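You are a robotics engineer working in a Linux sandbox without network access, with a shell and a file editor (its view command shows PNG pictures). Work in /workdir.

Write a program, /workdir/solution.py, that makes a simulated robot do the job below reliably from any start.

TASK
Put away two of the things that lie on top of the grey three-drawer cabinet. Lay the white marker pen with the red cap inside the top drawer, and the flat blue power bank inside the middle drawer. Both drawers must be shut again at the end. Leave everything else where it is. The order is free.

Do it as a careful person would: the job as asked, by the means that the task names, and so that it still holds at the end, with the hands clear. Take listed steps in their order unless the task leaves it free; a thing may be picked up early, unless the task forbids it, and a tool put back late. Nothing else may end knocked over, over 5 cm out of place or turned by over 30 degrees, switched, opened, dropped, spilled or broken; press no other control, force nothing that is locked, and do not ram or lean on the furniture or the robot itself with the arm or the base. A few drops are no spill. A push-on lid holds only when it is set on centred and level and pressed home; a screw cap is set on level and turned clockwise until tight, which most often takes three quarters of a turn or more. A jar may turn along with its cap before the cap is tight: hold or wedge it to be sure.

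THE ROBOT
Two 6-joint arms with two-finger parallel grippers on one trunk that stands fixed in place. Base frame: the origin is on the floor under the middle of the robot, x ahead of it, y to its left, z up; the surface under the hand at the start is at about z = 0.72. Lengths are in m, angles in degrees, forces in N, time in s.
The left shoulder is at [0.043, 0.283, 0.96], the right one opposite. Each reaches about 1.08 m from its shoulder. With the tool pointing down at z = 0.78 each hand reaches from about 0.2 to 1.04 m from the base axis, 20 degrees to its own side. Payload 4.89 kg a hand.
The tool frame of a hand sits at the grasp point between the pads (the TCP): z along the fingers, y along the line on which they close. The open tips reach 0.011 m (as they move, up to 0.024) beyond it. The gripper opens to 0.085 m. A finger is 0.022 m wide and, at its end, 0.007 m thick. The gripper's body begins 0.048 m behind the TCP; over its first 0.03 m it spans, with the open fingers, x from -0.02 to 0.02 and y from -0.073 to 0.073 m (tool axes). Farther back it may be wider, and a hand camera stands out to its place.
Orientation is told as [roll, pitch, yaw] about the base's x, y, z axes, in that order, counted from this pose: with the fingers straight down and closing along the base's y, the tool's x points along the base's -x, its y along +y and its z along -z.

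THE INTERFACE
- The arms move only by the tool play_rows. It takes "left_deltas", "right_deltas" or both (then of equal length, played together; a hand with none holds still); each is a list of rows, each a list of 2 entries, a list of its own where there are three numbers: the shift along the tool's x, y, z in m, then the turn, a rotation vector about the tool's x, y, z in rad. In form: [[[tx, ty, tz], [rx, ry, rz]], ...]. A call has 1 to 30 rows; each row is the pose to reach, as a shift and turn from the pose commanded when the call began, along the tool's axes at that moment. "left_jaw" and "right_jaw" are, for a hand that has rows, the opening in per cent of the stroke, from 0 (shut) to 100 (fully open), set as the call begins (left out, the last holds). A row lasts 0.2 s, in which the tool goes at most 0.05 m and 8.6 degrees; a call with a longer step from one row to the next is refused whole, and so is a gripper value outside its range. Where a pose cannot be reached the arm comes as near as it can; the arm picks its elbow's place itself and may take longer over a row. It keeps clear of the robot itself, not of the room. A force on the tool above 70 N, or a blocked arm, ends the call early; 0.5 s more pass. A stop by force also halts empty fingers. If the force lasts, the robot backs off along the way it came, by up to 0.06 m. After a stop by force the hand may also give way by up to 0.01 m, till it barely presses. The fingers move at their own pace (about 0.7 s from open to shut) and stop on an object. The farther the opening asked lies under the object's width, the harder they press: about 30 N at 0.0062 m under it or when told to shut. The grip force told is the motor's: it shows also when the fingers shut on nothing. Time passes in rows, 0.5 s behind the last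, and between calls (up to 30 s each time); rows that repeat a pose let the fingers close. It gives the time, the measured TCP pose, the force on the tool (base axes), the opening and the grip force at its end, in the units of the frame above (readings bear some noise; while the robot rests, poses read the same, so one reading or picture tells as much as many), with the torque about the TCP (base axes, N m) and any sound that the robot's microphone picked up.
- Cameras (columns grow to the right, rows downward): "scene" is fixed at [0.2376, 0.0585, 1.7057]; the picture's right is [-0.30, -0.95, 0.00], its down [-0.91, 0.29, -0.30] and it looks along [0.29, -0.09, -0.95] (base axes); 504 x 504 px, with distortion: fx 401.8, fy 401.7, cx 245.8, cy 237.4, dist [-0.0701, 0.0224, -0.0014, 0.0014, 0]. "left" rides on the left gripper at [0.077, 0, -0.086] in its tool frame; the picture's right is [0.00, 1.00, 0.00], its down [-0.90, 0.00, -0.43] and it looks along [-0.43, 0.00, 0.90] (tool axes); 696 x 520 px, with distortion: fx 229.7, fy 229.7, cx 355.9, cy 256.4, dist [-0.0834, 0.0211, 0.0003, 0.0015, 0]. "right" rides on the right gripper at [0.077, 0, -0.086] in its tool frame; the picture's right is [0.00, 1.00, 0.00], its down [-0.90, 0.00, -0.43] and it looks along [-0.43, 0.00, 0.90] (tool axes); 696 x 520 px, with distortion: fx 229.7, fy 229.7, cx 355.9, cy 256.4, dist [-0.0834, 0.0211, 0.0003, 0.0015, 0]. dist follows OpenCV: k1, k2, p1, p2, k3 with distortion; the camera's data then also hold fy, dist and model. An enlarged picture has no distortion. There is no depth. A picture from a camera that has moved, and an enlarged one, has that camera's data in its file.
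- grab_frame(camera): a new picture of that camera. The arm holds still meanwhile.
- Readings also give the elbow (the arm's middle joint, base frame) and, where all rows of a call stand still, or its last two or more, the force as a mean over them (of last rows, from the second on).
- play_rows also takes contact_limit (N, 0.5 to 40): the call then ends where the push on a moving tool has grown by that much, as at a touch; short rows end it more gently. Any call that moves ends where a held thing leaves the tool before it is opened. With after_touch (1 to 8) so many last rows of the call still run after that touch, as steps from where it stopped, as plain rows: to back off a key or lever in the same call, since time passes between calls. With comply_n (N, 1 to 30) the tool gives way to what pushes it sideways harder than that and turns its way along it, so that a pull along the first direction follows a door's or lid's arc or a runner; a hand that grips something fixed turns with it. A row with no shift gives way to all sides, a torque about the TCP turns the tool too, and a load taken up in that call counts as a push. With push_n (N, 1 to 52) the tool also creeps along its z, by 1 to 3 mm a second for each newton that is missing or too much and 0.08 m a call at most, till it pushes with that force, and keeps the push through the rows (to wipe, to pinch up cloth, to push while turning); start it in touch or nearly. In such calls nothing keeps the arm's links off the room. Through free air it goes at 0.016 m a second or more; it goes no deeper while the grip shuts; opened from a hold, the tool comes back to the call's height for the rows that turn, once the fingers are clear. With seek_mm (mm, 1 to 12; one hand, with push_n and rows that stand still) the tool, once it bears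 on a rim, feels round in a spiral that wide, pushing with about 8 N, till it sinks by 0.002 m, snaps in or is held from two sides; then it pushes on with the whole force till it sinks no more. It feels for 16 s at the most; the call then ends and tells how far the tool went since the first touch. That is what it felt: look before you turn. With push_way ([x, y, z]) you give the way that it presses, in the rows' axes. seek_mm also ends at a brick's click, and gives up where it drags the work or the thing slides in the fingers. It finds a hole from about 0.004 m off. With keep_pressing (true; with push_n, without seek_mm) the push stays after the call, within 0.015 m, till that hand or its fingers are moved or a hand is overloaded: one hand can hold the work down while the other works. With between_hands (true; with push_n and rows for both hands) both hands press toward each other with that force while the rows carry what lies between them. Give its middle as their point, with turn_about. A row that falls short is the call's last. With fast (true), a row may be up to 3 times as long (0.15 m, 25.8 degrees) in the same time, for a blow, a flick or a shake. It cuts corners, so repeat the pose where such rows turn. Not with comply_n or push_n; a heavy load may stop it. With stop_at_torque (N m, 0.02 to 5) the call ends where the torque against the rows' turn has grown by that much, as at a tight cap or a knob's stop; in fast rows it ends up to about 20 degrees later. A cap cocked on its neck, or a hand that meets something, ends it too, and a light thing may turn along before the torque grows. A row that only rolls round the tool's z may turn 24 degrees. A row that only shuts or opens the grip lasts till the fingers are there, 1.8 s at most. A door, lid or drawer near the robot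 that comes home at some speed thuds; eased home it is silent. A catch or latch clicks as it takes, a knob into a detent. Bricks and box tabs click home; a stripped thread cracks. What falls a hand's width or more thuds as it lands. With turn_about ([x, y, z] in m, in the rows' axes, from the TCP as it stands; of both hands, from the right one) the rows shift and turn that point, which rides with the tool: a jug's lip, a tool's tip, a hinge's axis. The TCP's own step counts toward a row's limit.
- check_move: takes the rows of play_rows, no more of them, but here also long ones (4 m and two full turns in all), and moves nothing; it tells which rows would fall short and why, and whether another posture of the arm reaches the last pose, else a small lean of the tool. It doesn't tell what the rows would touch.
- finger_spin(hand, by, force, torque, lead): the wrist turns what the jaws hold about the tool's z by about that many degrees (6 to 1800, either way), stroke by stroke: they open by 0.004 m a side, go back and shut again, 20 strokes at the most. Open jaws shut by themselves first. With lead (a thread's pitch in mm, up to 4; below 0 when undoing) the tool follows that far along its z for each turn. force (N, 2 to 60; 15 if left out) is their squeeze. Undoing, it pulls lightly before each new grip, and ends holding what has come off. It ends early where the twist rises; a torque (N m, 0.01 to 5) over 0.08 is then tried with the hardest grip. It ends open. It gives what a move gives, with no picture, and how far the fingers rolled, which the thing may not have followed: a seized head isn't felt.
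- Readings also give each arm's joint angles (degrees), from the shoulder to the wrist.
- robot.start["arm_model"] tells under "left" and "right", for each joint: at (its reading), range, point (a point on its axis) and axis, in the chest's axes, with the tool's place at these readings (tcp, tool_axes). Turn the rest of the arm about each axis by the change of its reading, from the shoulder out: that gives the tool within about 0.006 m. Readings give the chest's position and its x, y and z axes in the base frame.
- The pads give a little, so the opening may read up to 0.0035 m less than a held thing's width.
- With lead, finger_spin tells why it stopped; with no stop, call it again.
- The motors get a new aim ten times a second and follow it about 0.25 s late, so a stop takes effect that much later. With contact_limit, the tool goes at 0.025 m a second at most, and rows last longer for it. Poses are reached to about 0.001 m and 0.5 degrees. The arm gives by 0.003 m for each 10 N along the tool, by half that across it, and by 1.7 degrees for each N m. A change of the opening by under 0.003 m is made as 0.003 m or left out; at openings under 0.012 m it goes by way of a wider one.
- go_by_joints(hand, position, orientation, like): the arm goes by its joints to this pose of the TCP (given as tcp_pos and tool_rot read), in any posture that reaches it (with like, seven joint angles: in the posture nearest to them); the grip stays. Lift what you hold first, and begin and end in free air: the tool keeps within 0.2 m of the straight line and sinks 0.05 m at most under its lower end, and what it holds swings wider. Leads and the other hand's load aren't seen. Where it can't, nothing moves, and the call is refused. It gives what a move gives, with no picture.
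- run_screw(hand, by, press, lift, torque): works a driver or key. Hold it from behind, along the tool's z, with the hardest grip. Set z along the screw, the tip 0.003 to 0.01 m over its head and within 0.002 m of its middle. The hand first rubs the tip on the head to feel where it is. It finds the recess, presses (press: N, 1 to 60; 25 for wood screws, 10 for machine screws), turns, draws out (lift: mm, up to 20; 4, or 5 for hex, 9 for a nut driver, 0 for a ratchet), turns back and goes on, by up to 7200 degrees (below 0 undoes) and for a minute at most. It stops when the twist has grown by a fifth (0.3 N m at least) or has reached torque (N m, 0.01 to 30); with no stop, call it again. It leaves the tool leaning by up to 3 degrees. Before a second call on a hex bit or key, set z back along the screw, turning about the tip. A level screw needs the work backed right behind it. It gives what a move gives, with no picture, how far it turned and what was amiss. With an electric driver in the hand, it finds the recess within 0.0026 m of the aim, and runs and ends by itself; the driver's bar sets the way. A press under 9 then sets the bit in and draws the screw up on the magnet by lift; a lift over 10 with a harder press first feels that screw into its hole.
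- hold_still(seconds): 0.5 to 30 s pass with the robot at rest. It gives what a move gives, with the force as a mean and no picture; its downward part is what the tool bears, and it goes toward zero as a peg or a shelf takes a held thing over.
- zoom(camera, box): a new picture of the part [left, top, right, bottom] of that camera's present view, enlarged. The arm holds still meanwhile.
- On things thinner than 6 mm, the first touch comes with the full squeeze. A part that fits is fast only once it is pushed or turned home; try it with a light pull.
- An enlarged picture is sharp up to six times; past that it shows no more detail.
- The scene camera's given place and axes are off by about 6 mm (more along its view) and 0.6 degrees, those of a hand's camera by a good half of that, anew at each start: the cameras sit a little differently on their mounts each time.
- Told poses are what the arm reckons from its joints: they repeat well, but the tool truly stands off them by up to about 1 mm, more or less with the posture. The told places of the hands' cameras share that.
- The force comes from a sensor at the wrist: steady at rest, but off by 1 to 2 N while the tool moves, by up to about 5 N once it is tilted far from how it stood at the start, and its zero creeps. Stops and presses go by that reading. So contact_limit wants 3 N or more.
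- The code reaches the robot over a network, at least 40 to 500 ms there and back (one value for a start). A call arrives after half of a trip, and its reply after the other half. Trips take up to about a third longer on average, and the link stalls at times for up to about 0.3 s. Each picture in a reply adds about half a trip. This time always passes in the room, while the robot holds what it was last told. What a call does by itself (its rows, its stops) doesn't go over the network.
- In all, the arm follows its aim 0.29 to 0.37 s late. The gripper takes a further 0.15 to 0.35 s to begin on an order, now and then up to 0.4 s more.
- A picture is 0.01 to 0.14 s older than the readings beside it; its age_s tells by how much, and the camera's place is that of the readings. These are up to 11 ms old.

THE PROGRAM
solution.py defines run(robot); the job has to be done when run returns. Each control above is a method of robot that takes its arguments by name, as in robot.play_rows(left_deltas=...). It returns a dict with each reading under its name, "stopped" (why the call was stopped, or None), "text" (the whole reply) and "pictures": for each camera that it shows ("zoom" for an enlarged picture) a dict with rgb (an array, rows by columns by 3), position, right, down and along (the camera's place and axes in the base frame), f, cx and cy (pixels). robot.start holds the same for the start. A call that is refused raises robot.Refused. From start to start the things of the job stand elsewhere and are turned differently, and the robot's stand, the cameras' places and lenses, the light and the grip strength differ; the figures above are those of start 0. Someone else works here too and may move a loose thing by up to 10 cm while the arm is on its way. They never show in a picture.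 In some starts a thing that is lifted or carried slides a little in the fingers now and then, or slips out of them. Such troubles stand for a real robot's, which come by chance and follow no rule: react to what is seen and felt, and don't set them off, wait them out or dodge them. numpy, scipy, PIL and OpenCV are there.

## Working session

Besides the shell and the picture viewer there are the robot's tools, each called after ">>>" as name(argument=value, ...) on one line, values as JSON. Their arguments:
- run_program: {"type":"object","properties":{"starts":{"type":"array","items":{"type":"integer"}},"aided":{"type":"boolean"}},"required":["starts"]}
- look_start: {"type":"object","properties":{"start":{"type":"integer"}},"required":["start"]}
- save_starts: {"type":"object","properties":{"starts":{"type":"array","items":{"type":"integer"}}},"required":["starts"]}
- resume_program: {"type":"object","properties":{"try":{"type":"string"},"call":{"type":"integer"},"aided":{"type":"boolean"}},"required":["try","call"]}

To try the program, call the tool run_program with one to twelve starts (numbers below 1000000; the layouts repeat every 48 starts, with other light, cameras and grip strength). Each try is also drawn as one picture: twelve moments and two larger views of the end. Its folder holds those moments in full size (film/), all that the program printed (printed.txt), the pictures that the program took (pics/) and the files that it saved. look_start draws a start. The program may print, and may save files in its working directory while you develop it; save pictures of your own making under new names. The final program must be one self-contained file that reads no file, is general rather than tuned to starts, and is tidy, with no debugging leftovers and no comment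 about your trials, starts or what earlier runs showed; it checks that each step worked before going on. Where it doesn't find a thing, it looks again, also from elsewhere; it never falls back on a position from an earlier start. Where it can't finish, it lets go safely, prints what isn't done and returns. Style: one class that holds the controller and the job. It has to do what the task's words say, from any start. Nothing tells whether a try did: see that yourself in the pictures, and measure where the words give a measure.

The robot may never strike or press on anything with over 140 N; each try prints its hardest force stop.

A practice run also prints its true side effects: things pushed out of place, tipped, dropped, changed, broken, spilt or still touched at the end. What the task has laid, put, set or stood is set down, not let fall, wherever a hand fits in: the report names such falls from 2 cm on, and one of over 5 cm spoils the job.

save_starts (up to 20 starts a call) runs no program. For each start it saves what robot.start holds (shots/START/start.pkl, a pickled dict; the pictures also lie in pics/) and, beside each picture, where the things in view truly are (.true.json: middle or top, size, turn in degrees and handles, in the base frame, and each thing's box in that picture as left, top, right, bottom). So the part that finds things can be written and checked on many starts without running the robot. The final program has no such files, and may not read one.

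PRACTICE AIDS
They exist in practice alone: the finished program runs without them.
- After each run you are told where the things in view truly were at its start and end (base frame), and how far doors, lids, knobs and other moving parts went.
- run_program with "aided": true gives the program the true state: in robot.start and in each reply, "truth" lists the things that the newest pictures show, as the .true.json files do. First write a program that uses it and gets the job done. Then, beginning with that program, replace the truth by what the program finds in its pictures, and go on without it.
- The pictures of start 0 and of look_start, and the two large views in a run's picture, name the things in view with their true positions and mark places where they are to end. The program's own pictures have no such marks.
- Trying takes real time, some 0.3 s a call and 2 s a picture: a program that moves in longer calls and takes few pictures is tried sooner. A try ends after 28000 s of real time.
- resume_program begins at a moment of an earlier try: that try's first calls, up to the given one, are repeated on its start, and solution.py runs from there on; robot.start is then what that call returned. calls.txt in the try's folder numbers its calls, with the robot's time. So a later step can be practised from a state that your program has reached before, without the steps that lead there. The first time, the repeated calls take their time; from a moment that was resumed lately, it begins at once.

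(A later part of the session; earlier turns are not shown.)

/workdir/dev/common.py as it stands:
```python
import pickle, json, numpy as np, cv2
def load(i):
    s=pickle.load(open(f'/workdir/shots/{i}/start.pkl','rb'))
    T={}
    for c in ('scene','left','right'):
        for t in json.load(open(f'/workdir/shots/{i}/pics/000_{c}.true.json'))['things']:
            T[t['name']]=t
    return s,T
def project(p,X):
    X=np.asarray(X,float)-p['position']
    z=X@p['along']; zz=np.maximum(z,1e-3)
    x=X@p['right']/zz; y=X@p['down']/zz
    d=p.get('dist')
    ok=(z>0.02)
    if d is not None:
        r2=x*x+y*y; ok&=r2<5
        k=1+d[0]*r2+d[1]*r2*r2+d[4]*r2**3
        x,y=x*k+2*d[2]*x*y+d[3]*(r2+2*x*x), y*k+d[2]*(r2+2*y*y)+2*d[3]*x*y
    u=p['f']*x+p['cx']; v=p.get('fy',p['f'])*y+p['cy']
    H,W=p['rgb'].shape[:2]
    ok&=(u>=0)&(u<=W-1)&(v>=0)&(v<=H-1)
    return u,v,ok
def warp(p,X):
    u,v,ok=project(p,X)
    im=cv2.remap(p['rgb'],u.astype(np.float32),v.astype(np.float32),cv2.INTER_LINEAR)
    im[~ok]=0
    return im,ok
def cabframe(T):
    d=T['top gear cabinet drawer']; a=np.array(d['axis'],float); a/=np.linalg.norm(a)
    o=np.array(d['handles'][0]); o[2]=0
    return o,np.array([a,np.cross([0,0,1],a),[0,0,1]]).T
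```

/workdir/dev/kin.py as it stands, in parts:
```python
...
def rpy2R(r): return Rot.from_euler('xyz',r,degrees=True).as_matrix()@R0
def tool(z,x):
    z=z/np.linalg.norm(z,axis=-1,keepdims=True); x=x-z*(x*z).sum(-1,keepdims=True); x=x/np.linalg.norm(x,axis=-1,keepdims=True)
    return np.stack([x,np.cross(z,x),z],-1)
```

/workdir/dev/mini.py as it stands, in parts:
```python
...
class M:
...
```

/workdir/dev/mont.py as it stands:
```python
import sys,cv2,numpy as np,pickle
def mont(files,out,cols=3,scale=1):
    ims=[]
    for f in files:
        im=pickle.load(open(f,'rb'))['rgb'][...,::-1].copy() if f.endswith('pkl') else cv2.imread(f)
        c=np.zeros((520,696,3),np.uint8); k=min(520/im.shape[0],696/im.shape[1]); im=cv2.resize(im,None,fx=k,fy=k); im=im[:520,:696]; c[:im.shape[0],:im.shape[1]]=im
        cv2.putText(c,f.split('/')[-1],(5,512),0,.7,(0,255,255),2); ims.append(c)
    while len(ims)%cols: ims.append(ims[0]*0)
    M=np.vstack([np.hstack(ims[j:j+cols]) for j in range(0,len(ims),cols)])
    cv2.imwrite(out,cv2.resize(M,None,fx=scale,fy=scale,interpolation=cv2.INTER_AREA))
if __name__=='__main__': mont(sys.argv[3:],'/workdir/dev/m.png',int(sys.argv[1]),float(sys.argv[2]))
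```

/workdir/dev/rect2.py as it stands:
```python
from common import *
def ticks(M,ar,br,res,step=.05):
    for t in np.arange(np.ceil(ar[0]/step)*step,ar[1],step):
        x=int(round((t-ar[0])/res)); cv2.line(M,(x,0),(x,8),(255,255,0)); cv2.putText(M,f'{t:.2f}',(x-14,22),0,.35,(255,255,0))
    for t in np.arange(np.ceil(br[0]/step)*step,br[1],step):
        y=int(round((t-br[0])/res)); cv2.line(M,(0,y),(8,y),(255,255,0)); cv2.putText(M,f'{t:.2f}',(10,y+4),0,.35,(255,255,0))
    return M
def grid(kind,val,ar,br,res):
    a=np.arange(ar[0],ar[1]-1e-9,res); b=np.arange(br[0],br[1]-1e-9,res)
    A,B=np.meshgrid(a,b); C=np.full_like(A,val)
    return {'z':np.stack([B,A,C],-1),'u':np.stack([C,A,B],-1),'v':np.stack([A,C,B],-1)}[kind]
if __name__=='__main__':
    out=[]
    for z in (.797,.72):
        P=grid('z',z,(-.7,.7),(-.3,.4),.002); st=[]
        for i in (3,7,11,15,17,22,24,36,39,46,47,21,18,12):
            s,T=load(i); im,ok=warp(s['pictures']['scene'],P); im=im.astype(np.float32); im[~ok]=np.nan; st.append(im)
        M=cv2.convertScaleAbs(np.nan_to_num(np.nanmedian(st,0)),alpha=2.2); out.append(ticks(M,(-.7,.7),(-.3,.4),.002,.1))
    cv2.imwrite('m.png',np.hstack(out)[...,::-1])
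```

```bash
cd /workdir; for r in 005_start0 005_start2; do grep  "^go" runs/$r/printed.txt | head -16 | tail -11| cut -c1-330; echo; done; grep "^go" runs/005_start9/printed.txt | sed -n 7,14p | cut -c1-330; cd dev; r=../runs/005_start9; python3 mont.py 3 0.95 $r/p{0,1,2,4,5,6}.pkl ../runs/005_start2/p{4,5,6}.pkl
```

```text
go left [0.4077 0.2283 0.623 ] t 12.8 err [ 0.0433 -0.0443  0.0005] 0.25 F [2.2, -5.5, 1.6] w 0.0116 29.8 q [-6.7, 82.3, 0.0, 138.3, 257.1, 52.9, 50.7] None []
go right [ 0.4572 -0.0334  0.8   ] t 15.5 err [-0.0007 -0.0002 -0.0003] 0.17 F [0.8, 0.2, 1.0] w 0.0853 0.1 q [29.6, 24.9, 0.0, 118.3, 148.7, 88.6, -15.4] None []
go right [0.6199 0.1576 0.8   ] t 17.6 err [-0.001  -0.0007  0.0005] 0.22 F [-0.6, -1.1, -0.2] w 0.0853 0.1 q [37.2, 74.4, 0.0, 17.5, 67.8, 93.0, -7.2] None []
go right [0.4855 0.1081 0.8   ] t 20.3 err [-0.0003  0.0003 -0.0007] 0.01 F [0.6, 0.2, 0.0] w 0.0853 0.1 q [39.9, 40.3, 0.0, 86.3, 121.0, 90.5, -5.0] None []
go right [0.5067 0.1434 0.75  ] t 22.2 err [ 0.0003  0.0003 -0.0001] 0.1 F [-0.1, -0.7, 0.4] w 0.0 21.2 q [40.9, 47.1, 0.0, 83.9, 130.8, 90.1, -4.1] None []
go right [0.5067 0.1434 0.62  ] t 23.4 err [ 0.0034 -0.0016  0.0691] 0.37 F [7.4, -9.4, 5.2] w 0.0056 0.1 q [40.6, 52.9, 0.0, 83.6, 136.2, 90.2, -4.3] stopped in row 3 (right hand): the force on the tool passed its limit at 70 N (the readings are from after the stop); the commanded pose is now the measured one []
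go right [0.5084 0.1426 0.6046] t 24.4 err [-0.0005  0.0012  0.0843] 0.32 F [0.6, -0.8, 1.6] w 0.0 0.1 q [40.8, 53.0, 0.0, 83.6, 136.2, 89.9, -4.2] stopped in row 2 (right hand): the force on the tool changed by as much as was asked; the commanded pose now lies on the row's line, as far along as the tool got []
go right [0.5073 0.1436 0.6044] t 25.4 err [0.0005 0.0002 0.0846] 0.19 F [0.8, -0.1, 0.2] w 0.0 0.0 q [40.8, 53.0, 0.0, 83.6, 136.2, 89.9, -4.2] stopped in row 2 (right hand): the force on the tool changed by as much as was asked; the commanded pose now lies on the row's line, as far along as the tool got []
go right [0.5073 0.1436 0.6045] t 26.4 err [0.0004 0.0002 0.0845] 0.17 F [0.6, 0.3, 0.7] w 0.0 0.2 q [40.8, 52.9, 0.0, 83.6, 136.2, 89.9, -4.2] stopped in row 2 (right hand): the force on the tool changed by as much as was asked; the commanded pose now lies on the row's line, as far along as the tool got []
go right [0.5072 0.1436 0.6045] t 27.5 err [0.0005 0.0002 0.0845] 0.17 F [0.2, 0.1, 0.0] w 0.0 0.0 q [40.8, 52.9, 0.0, 83.6, 136.2, 89.9, -4.2] stopped in row 2 (right hand): the force on the tool changed by as much as was asked; the commanded pose now lies on the row's line, as far along as the tool got []
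go right [0.5072 0.1436 0.6045] t 28.5 err [0.0004 0.0001 0.0845] 0.17 F [0.1, 0.2, -0.2] w 0.0 0.1 q [40.8, 52.9, 0.0, 83.6, 136.2, 89.9, -4.2] stopped in row 2 (right hand): the force on the tool changed by as much as was asked; the commanded pose now lies on the row's line, as far along as the tool got []

go left [0.4077 0.1573 0.623 ] t 13.7 err [ 0.0138 -0.0147  0.0003] 0.1 F [0.4, -3.4, -1.5] w 0.0112 20.1 q [3.0, 83.8, 0.0, 137.7, 263.1, 59.1, 59.9] None []
go right [ 0.4572 -0.1044  0.8   ] t 16.1 err [-0.0001  0.0006  0.0001] 0.34 F [0.4, -0.1, -0.2] w 0.0853 0.1 q [22.3, 20.4, 0.0, 126.1, 151.9, 88.1, -22.5] None []
go right [0.6199 0.0866 0.8   ] t 18.3 err [ 0.0001 -0.0005 -0.0002] 0.21 F [-0.4, -0.4, -1.0] w 0.0853 0.0 q [33.4, 61.5, 0.0, 43.6, 81.3, 94.7, -10.4] None []
go right [0.4855 0.0371 0.8   ] t 20.1 err [ 0.0001 -0.0002  0.    ] 0.15 F [-0.3, 0.3, -0.1] w 0.0853 0.1 q [35.0, 34.6, 0.0, 96.9, 125.8, 90.9, -9.8] None []
go right [0.5067 0.0724 0.75  ] t 22.1 err [-0.      0.0005 -0.0002] 0.3 F [-0.3, 0.0, 0.2] w 0.0 15.5 q [36.2, 41.8, 0.0, 94.8, 136.3, 90.1, -8.6] None []
go right [0.5067 0.0724 0.62  ] t 23.6 err [0.0008 0.0006 0.0209] 0.81 F [0.0, -0.3, -0.4] w 0.0096 0.1 q [36.2, 53.5, 0.0, 93.4, 146.1, 90.0, -8.7] stopped in row 3 (right hand): the force on the tool passed its limit at 70 N (the readings are from after the stop); the commanded pose is now the measured one []
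go right [0.5067 0.0724 0.52  ] t 24.8 err [0.0015 0.0004 0.1186] 0.14 F [0.2, -1.1, 0.0] w 0.0 0.1 q [36.1, 53.8, 0.0, 93.4, 146.4, 89.9, -8.8] stopped in row 3 (right hand): the force on the tool changed by as much as was asked; the commanded pose now lies on the row's line, as far along as the tool got []
go right [0.5067 0.0724 0.8   ] t 26.6 err [-0.0012  0.0007  0.0012] 0.36 F [0.2, 0.3, -0.1] w 0.0853 0.0 q [36.4, 37.1, 0.0, 93.4, 129.6, 90.2, -8.6] None []
go right [ 0.666  -0.2488  1.0016] t 29.4 err [-0.002   0.0006  0.0019] 0.32 F [-0.1, 0.0, -0.2] w 0.0853 0.1 q [3.6, 19.0, 0.0, 88.4, 107.6, 90.1, 3.5] None []
go left [ 0.6199 -0.0549  0.623 ] t 33.4 err [ 0.014  -0.0142  0.    ] 0.1 F [1.8, -1.1, -0.9] w 0.0112 20.4 q [25.4, 72.5, 0.0, 95.5, 216.2, 75.2, 77.0] None []
go left [ 0.6411 -0.0761  0.623 ] t 34.7 err [-0.0072  0.0069  0.    ] 0.3 F [-1.0, 1.8, -0.2] w 0.0112 19.5 q [25.4, 72.4, 0.0, 95.5, 216.0, 75.2, 77.0] stopped in row 3 (left hand): the force on the tool changed by as much as was asked; the commanded pose now lies on the row's line, as far along as the tool got []

go right [0.4932 0.0016 0.8   ] t 15.1 err [-0.0008  0.0002 -0.0002] 0.15 F [-0.4, -0.3, 1.0] w 0.0851 0.1 q [30.9, 29.7, 0.0, 109.8, 145.0, 88.7, -13.9] None []
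go right [0.6559 0.1926 0.8   ] t 17.3 err [-0.018  -0.0204  0.0002] 3.43 F [-0.9, 0.1, 1.3] w 0.0851 0.0 q [37.2, 80.3, 0.0, 5.3, 65.0, 92.8, -7.1] None []
go right [0.5215 0.1431 0.8   ] t 19.4 err [-0.0178 -0.0205 -0.0071] 3.42 F [-0.4, -0.7, 0.3] w 0.0851 0.1 q [39.7, 42.2, 0.0, 84.9, 124.7, 90.1, -5.1] None []
go right [0.5427 0.1784 0.75  ] t 21.2 err [-0.0152 -0.0187 -0.005 ] 3.3 F [0.0, 0.3, 0.1] w 0.0 20.3 q [40.6, 49.3, 0.0, 81.6, 134.2, 89.7, -4.2] None []
go right [0.5427 0.1784 0.62  ] t 22.6 err [-0.0004 -0.0127  0.0346] 4.05 F [-0.5, -2.9, 2.6] w 0.0 20.2 q [39.8, 59.1, 0.0, 78.2, 141.1, 88.3, -5.1] stopped in row 3 (left hand): the arm was blocked (forearm on the robot's body); the commanded pose is now the measured one []
go right [0.5427 0.1784 0.52  ] t 23.6 err [ 0.0001 -0.0127  0.1351] 0.58 F [-0.4, -0.3, 0.8] w 0.0 20.2 q [39.9, 59.1, 0.0, 78.4, 141.5, 88.7, -5.0] stopped in row 2 (right hand): the force on the tool changed by as much as was asked; the commanded pose now lies on the row's line, as far along as the tool got []
go right [0.5427 0.1784 0.8   ] t 25.2 err [-0.0002  0.0015  0.0003] 0.42 F [-0.3, -0.4, -0.1] w 0.0851 0.0 q [40.9, 47.3, 0.0, 75.7, 126.9, 89.2, -4.0] None []
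go right [ 0.7074 -0.2156  0.9361] t 28.1 err [-0.003   0.0012  0.0035] 0.41 F [0.2, 0.4, 0.8] w 0.0851 0.0 q [6.4, 28.3, 0.0, 84.6, 113.1, 90.3, 6.6] None []
```

View /workdir/dev/m.png

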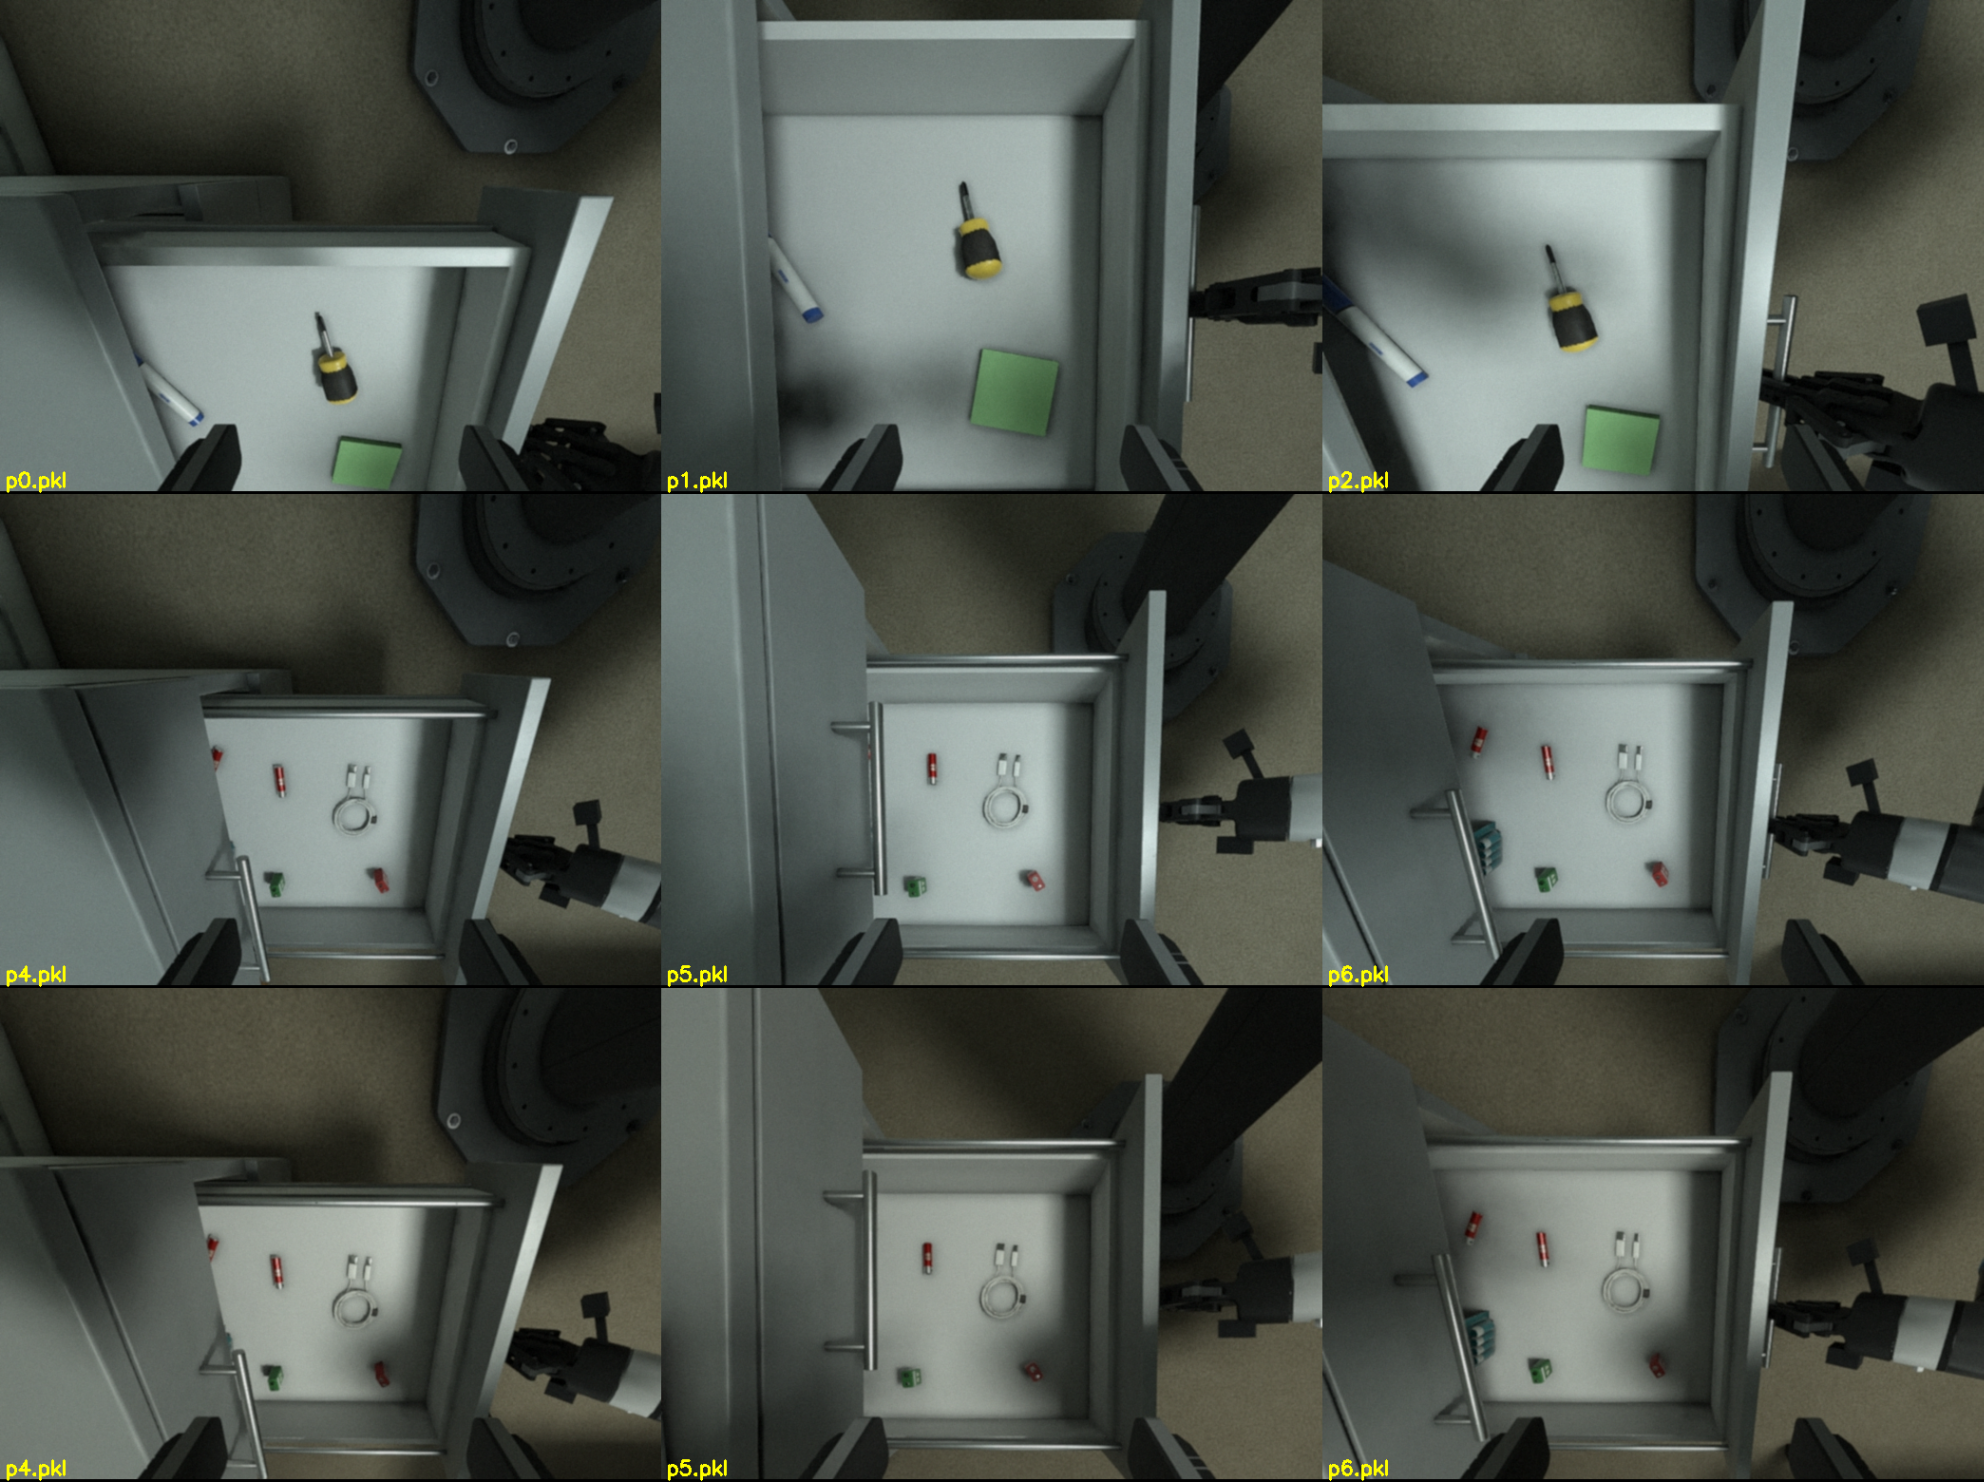

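```bash
cd /workdir/dev; grep -A1 "^go left \[0.4077" ../runs/005_start0/printed.txt | head -2 | cut -c1-600;  grep -A1 "^go right \[0.6559" ../runs/005_start9/printed.txt | head -2 | cut -c1-600; cat > r3.py <<'E'
from rect2 import *
from kin import *
s,T=load(9); o,R=cabframe(T)
L=lambda k,r='005_start9': pickle.load(open(f'../runs/{r}/p{k}.pkl','rb'))
def ray(p,u,v): d=p['along']+p['right']*(u-p['cx'])/p['f']+p['down']*(v-p['cy'])/p['f']; return p['position'],d/np.linalg.norm(d)
def tri(*obs):
    A=0;b=0
    for k,u,v in obs:
        c,d=ray(L(k),u/.95,v/.95); M=np.eye(3)-np.outer(d,d); A=A+M; b=b+M@c
    X=np.linalg.solve(A,b); return np.round((X-o)@R,4)
# pixel places in the montage, less the tile origin
print('top: side wall top inner front corner',tri((0,510,265),(1,1135-661,39),(2,1721-1322,129)))
print('top: panel top outer corner',tri((0,612,198),(1,1203-661,-5)) )
print('top: floor corner',tri((1,1103-661,116),(2,1706-1322,159)))
print('mid: panel top outer corner',tri((4,550,679-494),(5,1166-661,591-494),(6,1792-1322,602-494)))
print('mid: panel top inner corner',tri((4,531,678-494),(5,1149-661,591-494),(6,1773-1322,602-494)))
print('mid: rail end',tri((4,497,715-494),(5,1128-661,658-494),(6,1752-1322,664-494)))
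print('mid: floor corner',tri((5,1093-661,703-494),(6,1724-1322,685-494)))
print('mid: floor corner far',tri((4,424,907-494),(5,1089-661,925-494),(6,1711-1322,911-494)))
print('mid: wall top inner corner',tri((5,1112-661,670-494),(6,1737-1322,674-494)))
print('mid: wall top far inner corner',tri((4,436,944-494),(5,1109-661,950-494),(6,1725-1322,946-494)))
print('top handle end',tri((4,243,858-494),(5,876-661,703-494),(6,1453-1322,791-494)))
print('top handle post foot',tri((4,207,874-494),(5,832-661,726-494),(6,1412-1322,815-494)))
print('mid camera box', tri((4,587,812-494),(5,1238-661,744-494),(6,1862-1322,773-494)))
out=[]
u=R[:,0];v=R[:,1]; th=np.radians(50); z=-u*np.sin(th)-Z*np.cos(th); Rt=tool(z,v); P=o+Z*.441+u*.3189
for k in (5,):
    a=np.arange(-.25,.05,.0005); b=np.arange(-.15,.15,.0005); A,B=np.meshgrid(a,b)
    im,ok=warp(L(k),P+A[...,None]*Rt[:,2]+B[...,None]*Rt[:,0]); out.append(ticks(cv2.convertScaleAbs(im,alpha=2),(-.25,.05),(-.15,.15),.0005,.025)[:600,:600])
for k,zf,pull in ((1,.584,.2797),(5,.365,.3189)):
    G=grid('z',zf,(-.25,.25),(-.5,0),1/1200); G[...,0]+=pull
    im,ok=warp(L(k),G@R.T+o); out.append(ticks(im,(-.25,.25),(-.5,0),1/1200)[:600,:600])
cv2.imwrite('m.png',np.hstack(out)[...,::-1])
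E
python3 r3.py
```

```text
go left [0.4077 0.2283 0.623 ] t 12.8 err [ 0.0433 -0.0443  0.0005] 0.25 F [2.2, -5.5, 1.6] w 0.0116 29.8 q [-6.7, 82.3, 0.0, 138.3, 257.1, 52.9, 50.7] None []
   TEXT ["left hand out of reach, approached as far as the arm can: row 12 (row 12: the arm would meet the robot's body; short by 0.004 m and 0.0 degrees)", "left joints allow a turn about the tool's z of: [220.0, -120.0]"]
go right [0.6559 0.1926 0.8   ] t 17.3 err [-0.018  -0.0204  0.0002] 3.43 F [-0.9, 0.1, 1.3] w 0.0851 0.0 q [37.2, 80.3, 0.0, 5.3, 65.0, 92.8, -7.1] None []
   TEXT ['right hand out of reach, approached as far as the arm can: row 6 (row 6: joint 3 at its end (1 is at the shoulder); short by 0.027 m and 3.0 degrees)', "right joints allow a turn about the tool's z of: [180.0, -160.0]"]
top: side wall top inner front corner [0.207  0.1802 0.6587]
top: panel top outer corner [0.2621 0.2186 0.6494]
top: floor corner [0.2068 0.1792 0.5787]
mid: panel top outer corner [0.282  0.2211 0.5443]
mid: panel top inner corner [0.2654 0.2218 0.543 ]
mid: rail end [0.2645 0.1835 0.4864]
mid: floor corner [0.252  0.1752 0.3656]
mid: floor corner far [ 0.2485 -0.1885  0.3749]
mid: wall top inner corner [0.2513 0.1774 0.4681]
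mid: wall top far inner corner [ 0.2579 -0.1999  0.4613]
top handle end [0.0027 0.0788 0.6216]
top handle post foot [-0.0361  0.0598  0.6214]
mid camera box [0.395  0.0738 0.5035]
```

View /workdir/dev/m.png

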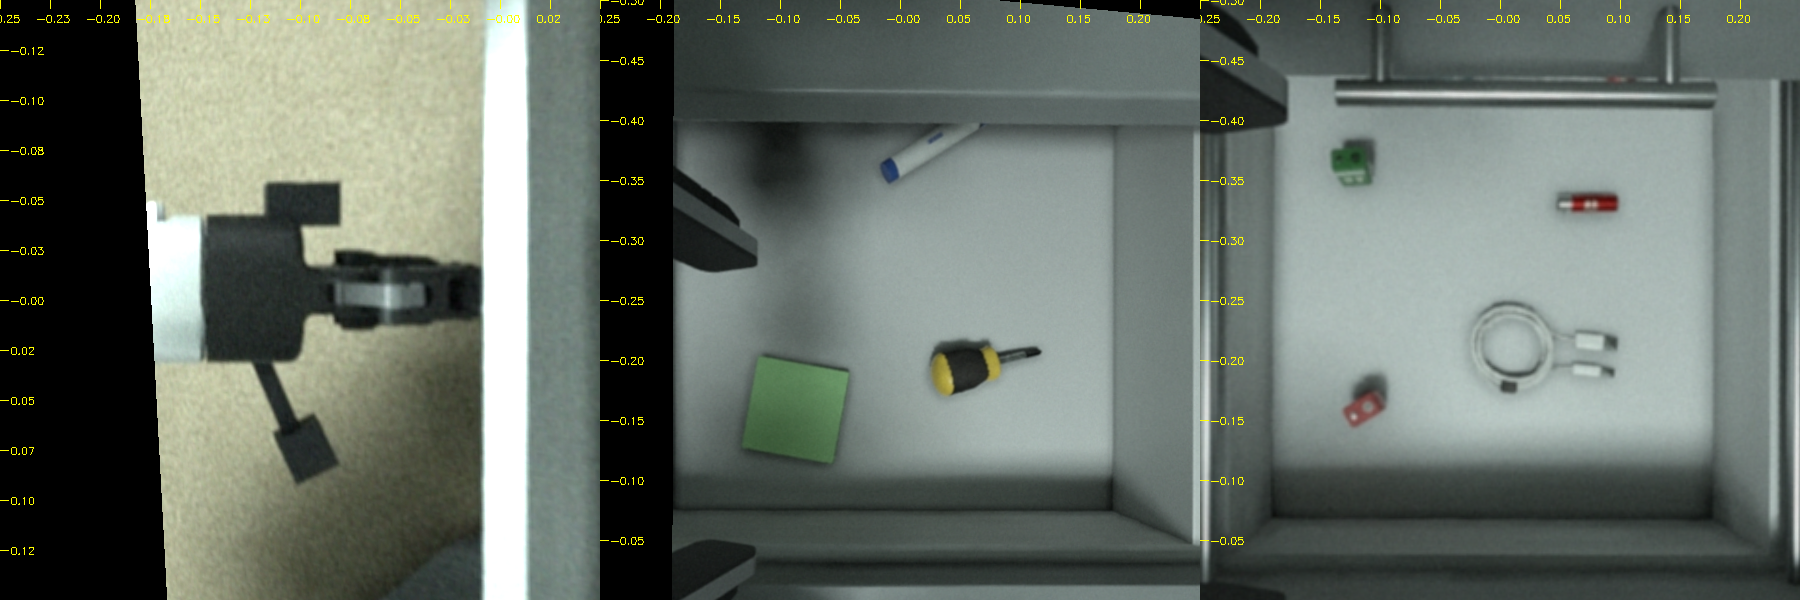

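```bash
cd /workdir/dev; cat > f1.py <<'E'
from common import *
from kin import *
ims=[]
for i,h in ((0,'left'),(0,'right'),(3,'left'),(3,'right'),(14,'left'),(16,'right'),(45,'left'),(45,'right')):
    s,T=load(i); p=s['pictures'][h]; P=np.array(s[h+'_tcp_pos']); R=rpy2R(s[h+'_tool_rot'])
    k=3; x0,y0=190,265
    im=cv2.resize(p['rgb'][y0:y0+160,x0:x0+330],None,fx=k,fy=k,interpolation=cv2.INTER_CUBIC); im=(255*(im/255.)**.6).astype(np.uint8)
    w=s[h+'_width']/2
    for sg in (1,-1):
        for x in (-.011,.011):
            for y in (w,w+.007):
                for z in (.011,-.0265):
                    u,v,ok=project(p,P+R@np.array([x,sg*y,z])); cv2.circle(im,(int((u-x0+.5)*k),int((v-y0+.5)*k)),2,(255,0,0),-1)
    ims.append(im)
cv2.imwrite('m.png',np.vstack([np.hstack(ims[j:j+2]) for j in range(0,8,2)])[...,::-1])
E
python3 f1.py
```

```text
(no output)
```

View /workdir/dev/m.png

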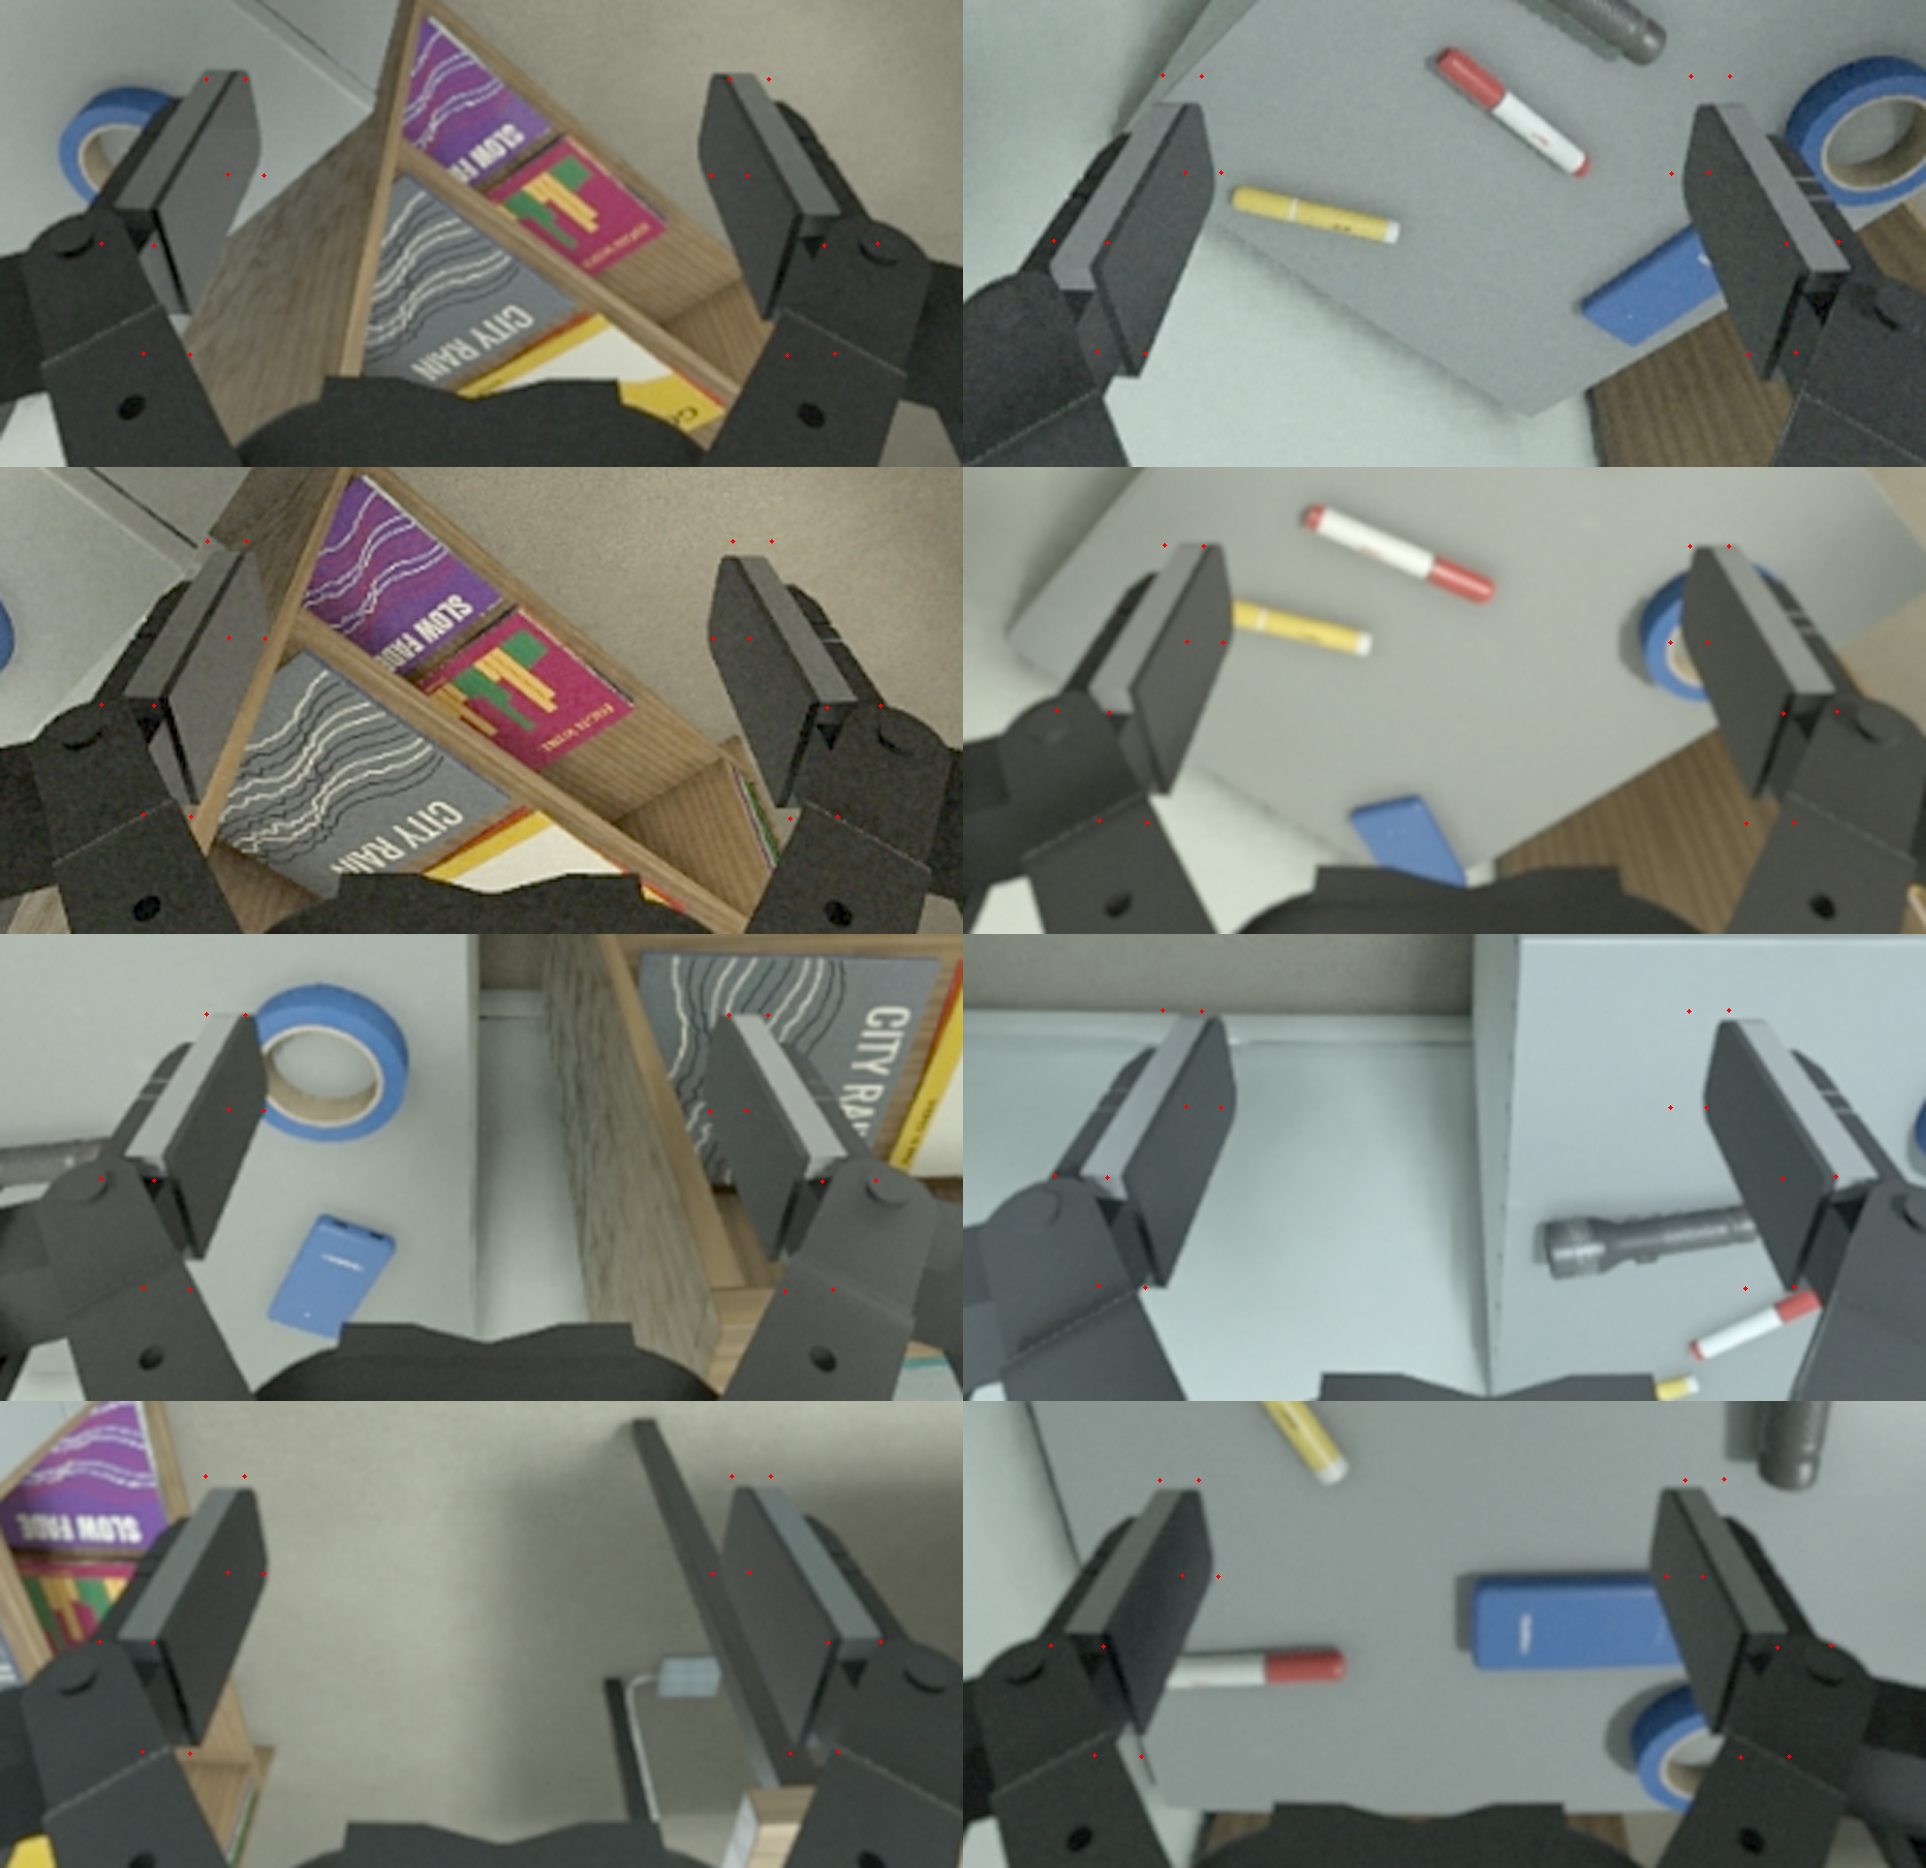

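```bash
cd /workdir/dev; cat > cab1.py <<'E'
from common import *
from kin import *
from scipy import ndimage
import time,sys
TOP=.72; U0,U1,HW=-.587,-.036,.23
def edges(p):
    g=np.log(p['rgb'].astype(np.float32)+12); g=cv2.GaussianBlur(g,(0,0),1.0)
    return g
def rough(pics):
    res=.005; n=400
    ax=(np.arange(n)-n/2)*res
    A,B=np.meshgrid(ax,ax,indexing='ij')
    c0=np.array([.7,0,TOP])
    flat=[]
    for p in pics:
        u,v,ok=project(p,c0+np.stack([A,B,0*A],-1))
        g=cv2.remap(edges(p),u.astype(np.float32),v.astype(np.float32),cv2.INTER_LINEAR)
        gx=cv2.Sobel(g,-1,0,1)/8; gy=cv2.Sobel(g,-1,1,0)/8
        ok=cv2.erode(ok.astype(np.uint8),np.ones((5,5)))>0
        J=np.stack([(gx*gx-gy*gy).sum(-1),(2*gx*gy).sum(-1)],-1)/((gx*gx+gy*gy).sum(-1)+3*.02**2)[...,None]
        flat.append(J*ok[...,None])
    out=[]
    a=round((U1-U0)/2/res); b=round(HW/res)
    for yaw in np.arange(0,180,1.5):
        M=cv2.getRotationMatrix2D((n/2,n/2),-yaw,1)
        tot=0
        for J in flat:
            e=cv2.warpAffine(J[...,0]*np.cos(np.radians(2*yaw))+J[...,1]*np.sin(np.radians(2*yaw)),M,(n,n)).astype(np.float32)
            eu=ndimage.maximum_filter1d(cv2.blur(e,(2*b,1)),5,axis=0); ev=ndimage.maximum_filter1d(cv2.blur(-e,(1,2*a)),5,axis=1)
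            tot=tot+np.stack([np.roll(eu,a,0),np.roll(eu,-a,0),np.roll(ev,b,1),np.roll(ev,-b,1)]).clip(0)
        s=cv2.GaussianBlur(np.sqrt(tot).mean(0),(0,0),1)
        i,j=np.unravel_index(s.argmax(),s.shape)
        c,sn=np.cos(np.radians(yaw)),np.sin(np.radians(yaw))
        ctr=c0[:2]+np.array([c,sn])*ax[i]+np.array([-sn,c])*ax[j]
        out.append((s[i,j],yaw,ctr))
    return out
if __name__=='__main__':
  for i in range(48):
    s,T=load(i); o,R=cabframe(T); t=time.time()
    out=rough(list(s['pictures'].values()))
    ty=np.degrees(np.arctan2(R[1,0],R[0,0])); tc=(o+R[:,0]*(U0+U1)/2)[:2]
    good=[x for x in out if abs((x[1]-ty+90)%180-90)<8 and np.linalg.norm(x[2]-tc)<.05]; bad=[x for x in out if not any(x is g for g in good)]
    g=max(good,key=lambda x:x[0]) if good else (0,0,tc*0); bb=max(bad,key=lambda x:x[0])
    print(i,f'{g[0]:.2f} {bb[0]:.2f}',(g[1]-ty+90)%180-90,np.round((g[2]-tc)@R[:2,:2],3),'bad',(bb[1]-ty+90)%180-90,np.round(bb[2]-tc,2),f'{time.time()-t:.1f}s')
E
python3 cab1.py
```

```text
0 1.35 0.97 0.0 [-0.002 -0.   ] bad -90.0 [0.01 0.07] 1.4s
1 1.30 0.98 0.0 [-0.001  0.   ] bad -90.0 [-0.07  0.  ] 1.3s
2 1.19 0.87 0.0 [-0.001 -0.   ] bad -90.0 [-0.    0.06] 1.2s
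3 1.31 1.04 0.0 [-0.001  0.005] bad 88.5 [ 0.06 -0.01] 1.3s
4 1.12 0.87 0.0 [0.004 0.015] bad -90.0 [-0.01  0.06] 1.4s
5 1.20 0.92 0.0 [-0.002 -0.   ] bad -84.0 [ 0.02 -0.07] 1.5s
6 1.22 0.88 0.0 [-0.006 -0.005] bad -90.0 [0.01 0.06] 1.4s
7 1.33 0.99 0.0 [-0.002 -0.   ] bad -90.0 [-0.02  0.07] 1.4s
8 1.25 1.02 0.0 [-0.002  0.005] bad 88.5 [0.07 0.  ] 1.3s
9 1.08 0.89 0.0 [-0.006 -0.005] bad -90.0 [0.01 0.07] 1.2s
10 1.31 0.95 0.0 [ 0.004 -0.   ] bad -90.0 [ 0.07 -0.  ] 1.3s
11 1.35 1.04 0.0 [-0.007  0.   ] bad -90.0 [ 0.07 -0.01] 1.5s
12 1.35 0.92 0.0 [-0.006  0.01 ] bad 9.0 [ 0.   -0.01] 1.5s
13 0.97 0.84 0.0 [-0.002 -0.   ] bad -90.0 [-0.07  0.  ] 1.4s
14 1.38 1.09 0.0 [-0.006  0.   ] bad -90.0 [-0.05  0.05] 1.4s
15 1.40 0.98 0.0 [-0.002 -0.005] bad -90.0 [0.   0.08] 1.5s
16 1.30 1.06 0.0 [ 0.009 -0.005] bad -90.0 [-0.05  0.05] 1.4s
17 1.33 0.92 0.0 [-0.001 -0.005] bad 9.0 [0.02 0.01] 1.4s
18 1.37 1.00 0.0 [-0.001  0.01 ] bad -88.5 [ 0.05 -0.  ] 1.3s
19 1.32 0.96 0.0 [-0.006 -0.009] bad -90.0 [0.   0.07] 1.3s
20 1.20 0.90 0.0 [0.004 0.   ] bad -90.0 [ 0.06 -0.01] 1.5s
21 1.31 1.02 0.0 [-0.001  0.005] bad -90.0 [ 0.07 -0.01] 1.5s
22 1.15 0.95 0.0 [-0.001 -0.005] bad -88.5 [-0.01  0.06] 1.5s
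23 1.23 0.87 0.0 [-0.001 -0.   ] bad 9.0 [ 0.01 -0.01] 1.4s
24 1.32 0.97 0.0 [-0.002  0.005] bad -90.0 [ 0.07 -0.  ] 1.4s
25 1.27 0.97 0.0 [ 0.009 -0.005] bad -90.0 [-0.05 -0.05] 1.4s
26 1.32 1.10 0.0 [0.009 0.   ] bad -90.0 [-0.05  0.05] 1.4s
27 1.29 0.88 0.0 [-0.002 -0.005] bad -90.0 [0.08 0.  ] 1.4s
28 1.33 0.95 0.0 [-0.001 -0.   ] bad -90.0 [0.   0.07] 1.4s
29 1.33 0.97 0.0 [-0.007  0.   ] bad -90.0 [ 0.09 -0.02] 1.4s
30 1.25 0.94 0.0 [-0.001 -0.   ] bad -90.0 [ 0.01 -0.06] 1.4s
31 1.26 0.95 0.0 [-0.002  0.01 ] bad 88.5 [ 0.06 -0.03] 1.5s
32 1.21 0.86 0.0 [-0.001  0.   ] bad 9.0 [0.01 0.03] 1.5s
33 1.31 0.93 0.0 [-0.011  0.   ] bad -90.0 [-0.04  0.04] 1.4s
34 1.30 0.92 0.0 [ 0.003 -0.   ] bad 9.0 [0.02 0.02] 1.4s
35 1.20 0.92 0.0 [-0.007  0.005] bad -90.0 [-0.01  0.06] 1.3s
36 1.32 1.04 0.0 [-0.001 -0.   ] bad 88.5 [ 0.08 -0.  ] 1.3s
37 1.34 0.96 0.0 [-0.001  0.   ] bad -90.0 [0.01 0.06] 1.4s
38 1.14 0.88 0.0 [0.003 0.005] bad -90.0 [-0.01  0.07] 1.4s
39 1.38 1.01 0.0 [-0.002  0.   ] bad -90.0 [0.   0.06] 1.4s
40 1.17 0.83 0.0 [-0.007  0.   ] bad -78.0 [ 0.07 -0.06] 1.4s
41 1.23 0.98 0.0 [-0.002 -0.   ] bad -90.0 [-0.    0.06] 1.4s
42 1.14 0.89 0.0 [-0.001  0.   ] bad -90.0 [-0.01  0.07] 1.5s
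43 1.32 0.99 0.0 [-0.002  0.005] bad -90.0 [ 0.06 -0.01] 1.5s
44 1.08 0.94 0.0 [-0.002 -0.005] bad -90.0 [0.01 0.07] 1.4s
45 1.30 0.89 0.0 [-0.001  0.   ] bad -90.0 [-0.05 -0.04] 1.4s
46 1.28 0.97 0.0 [-0.007  0.006] bad -90.0 [0.   0.06] 1.6s
47 1.28 0.94 0.0 [-0.006 -0.005] bad 88.5 [-0.07  0.01] 1.3s
```

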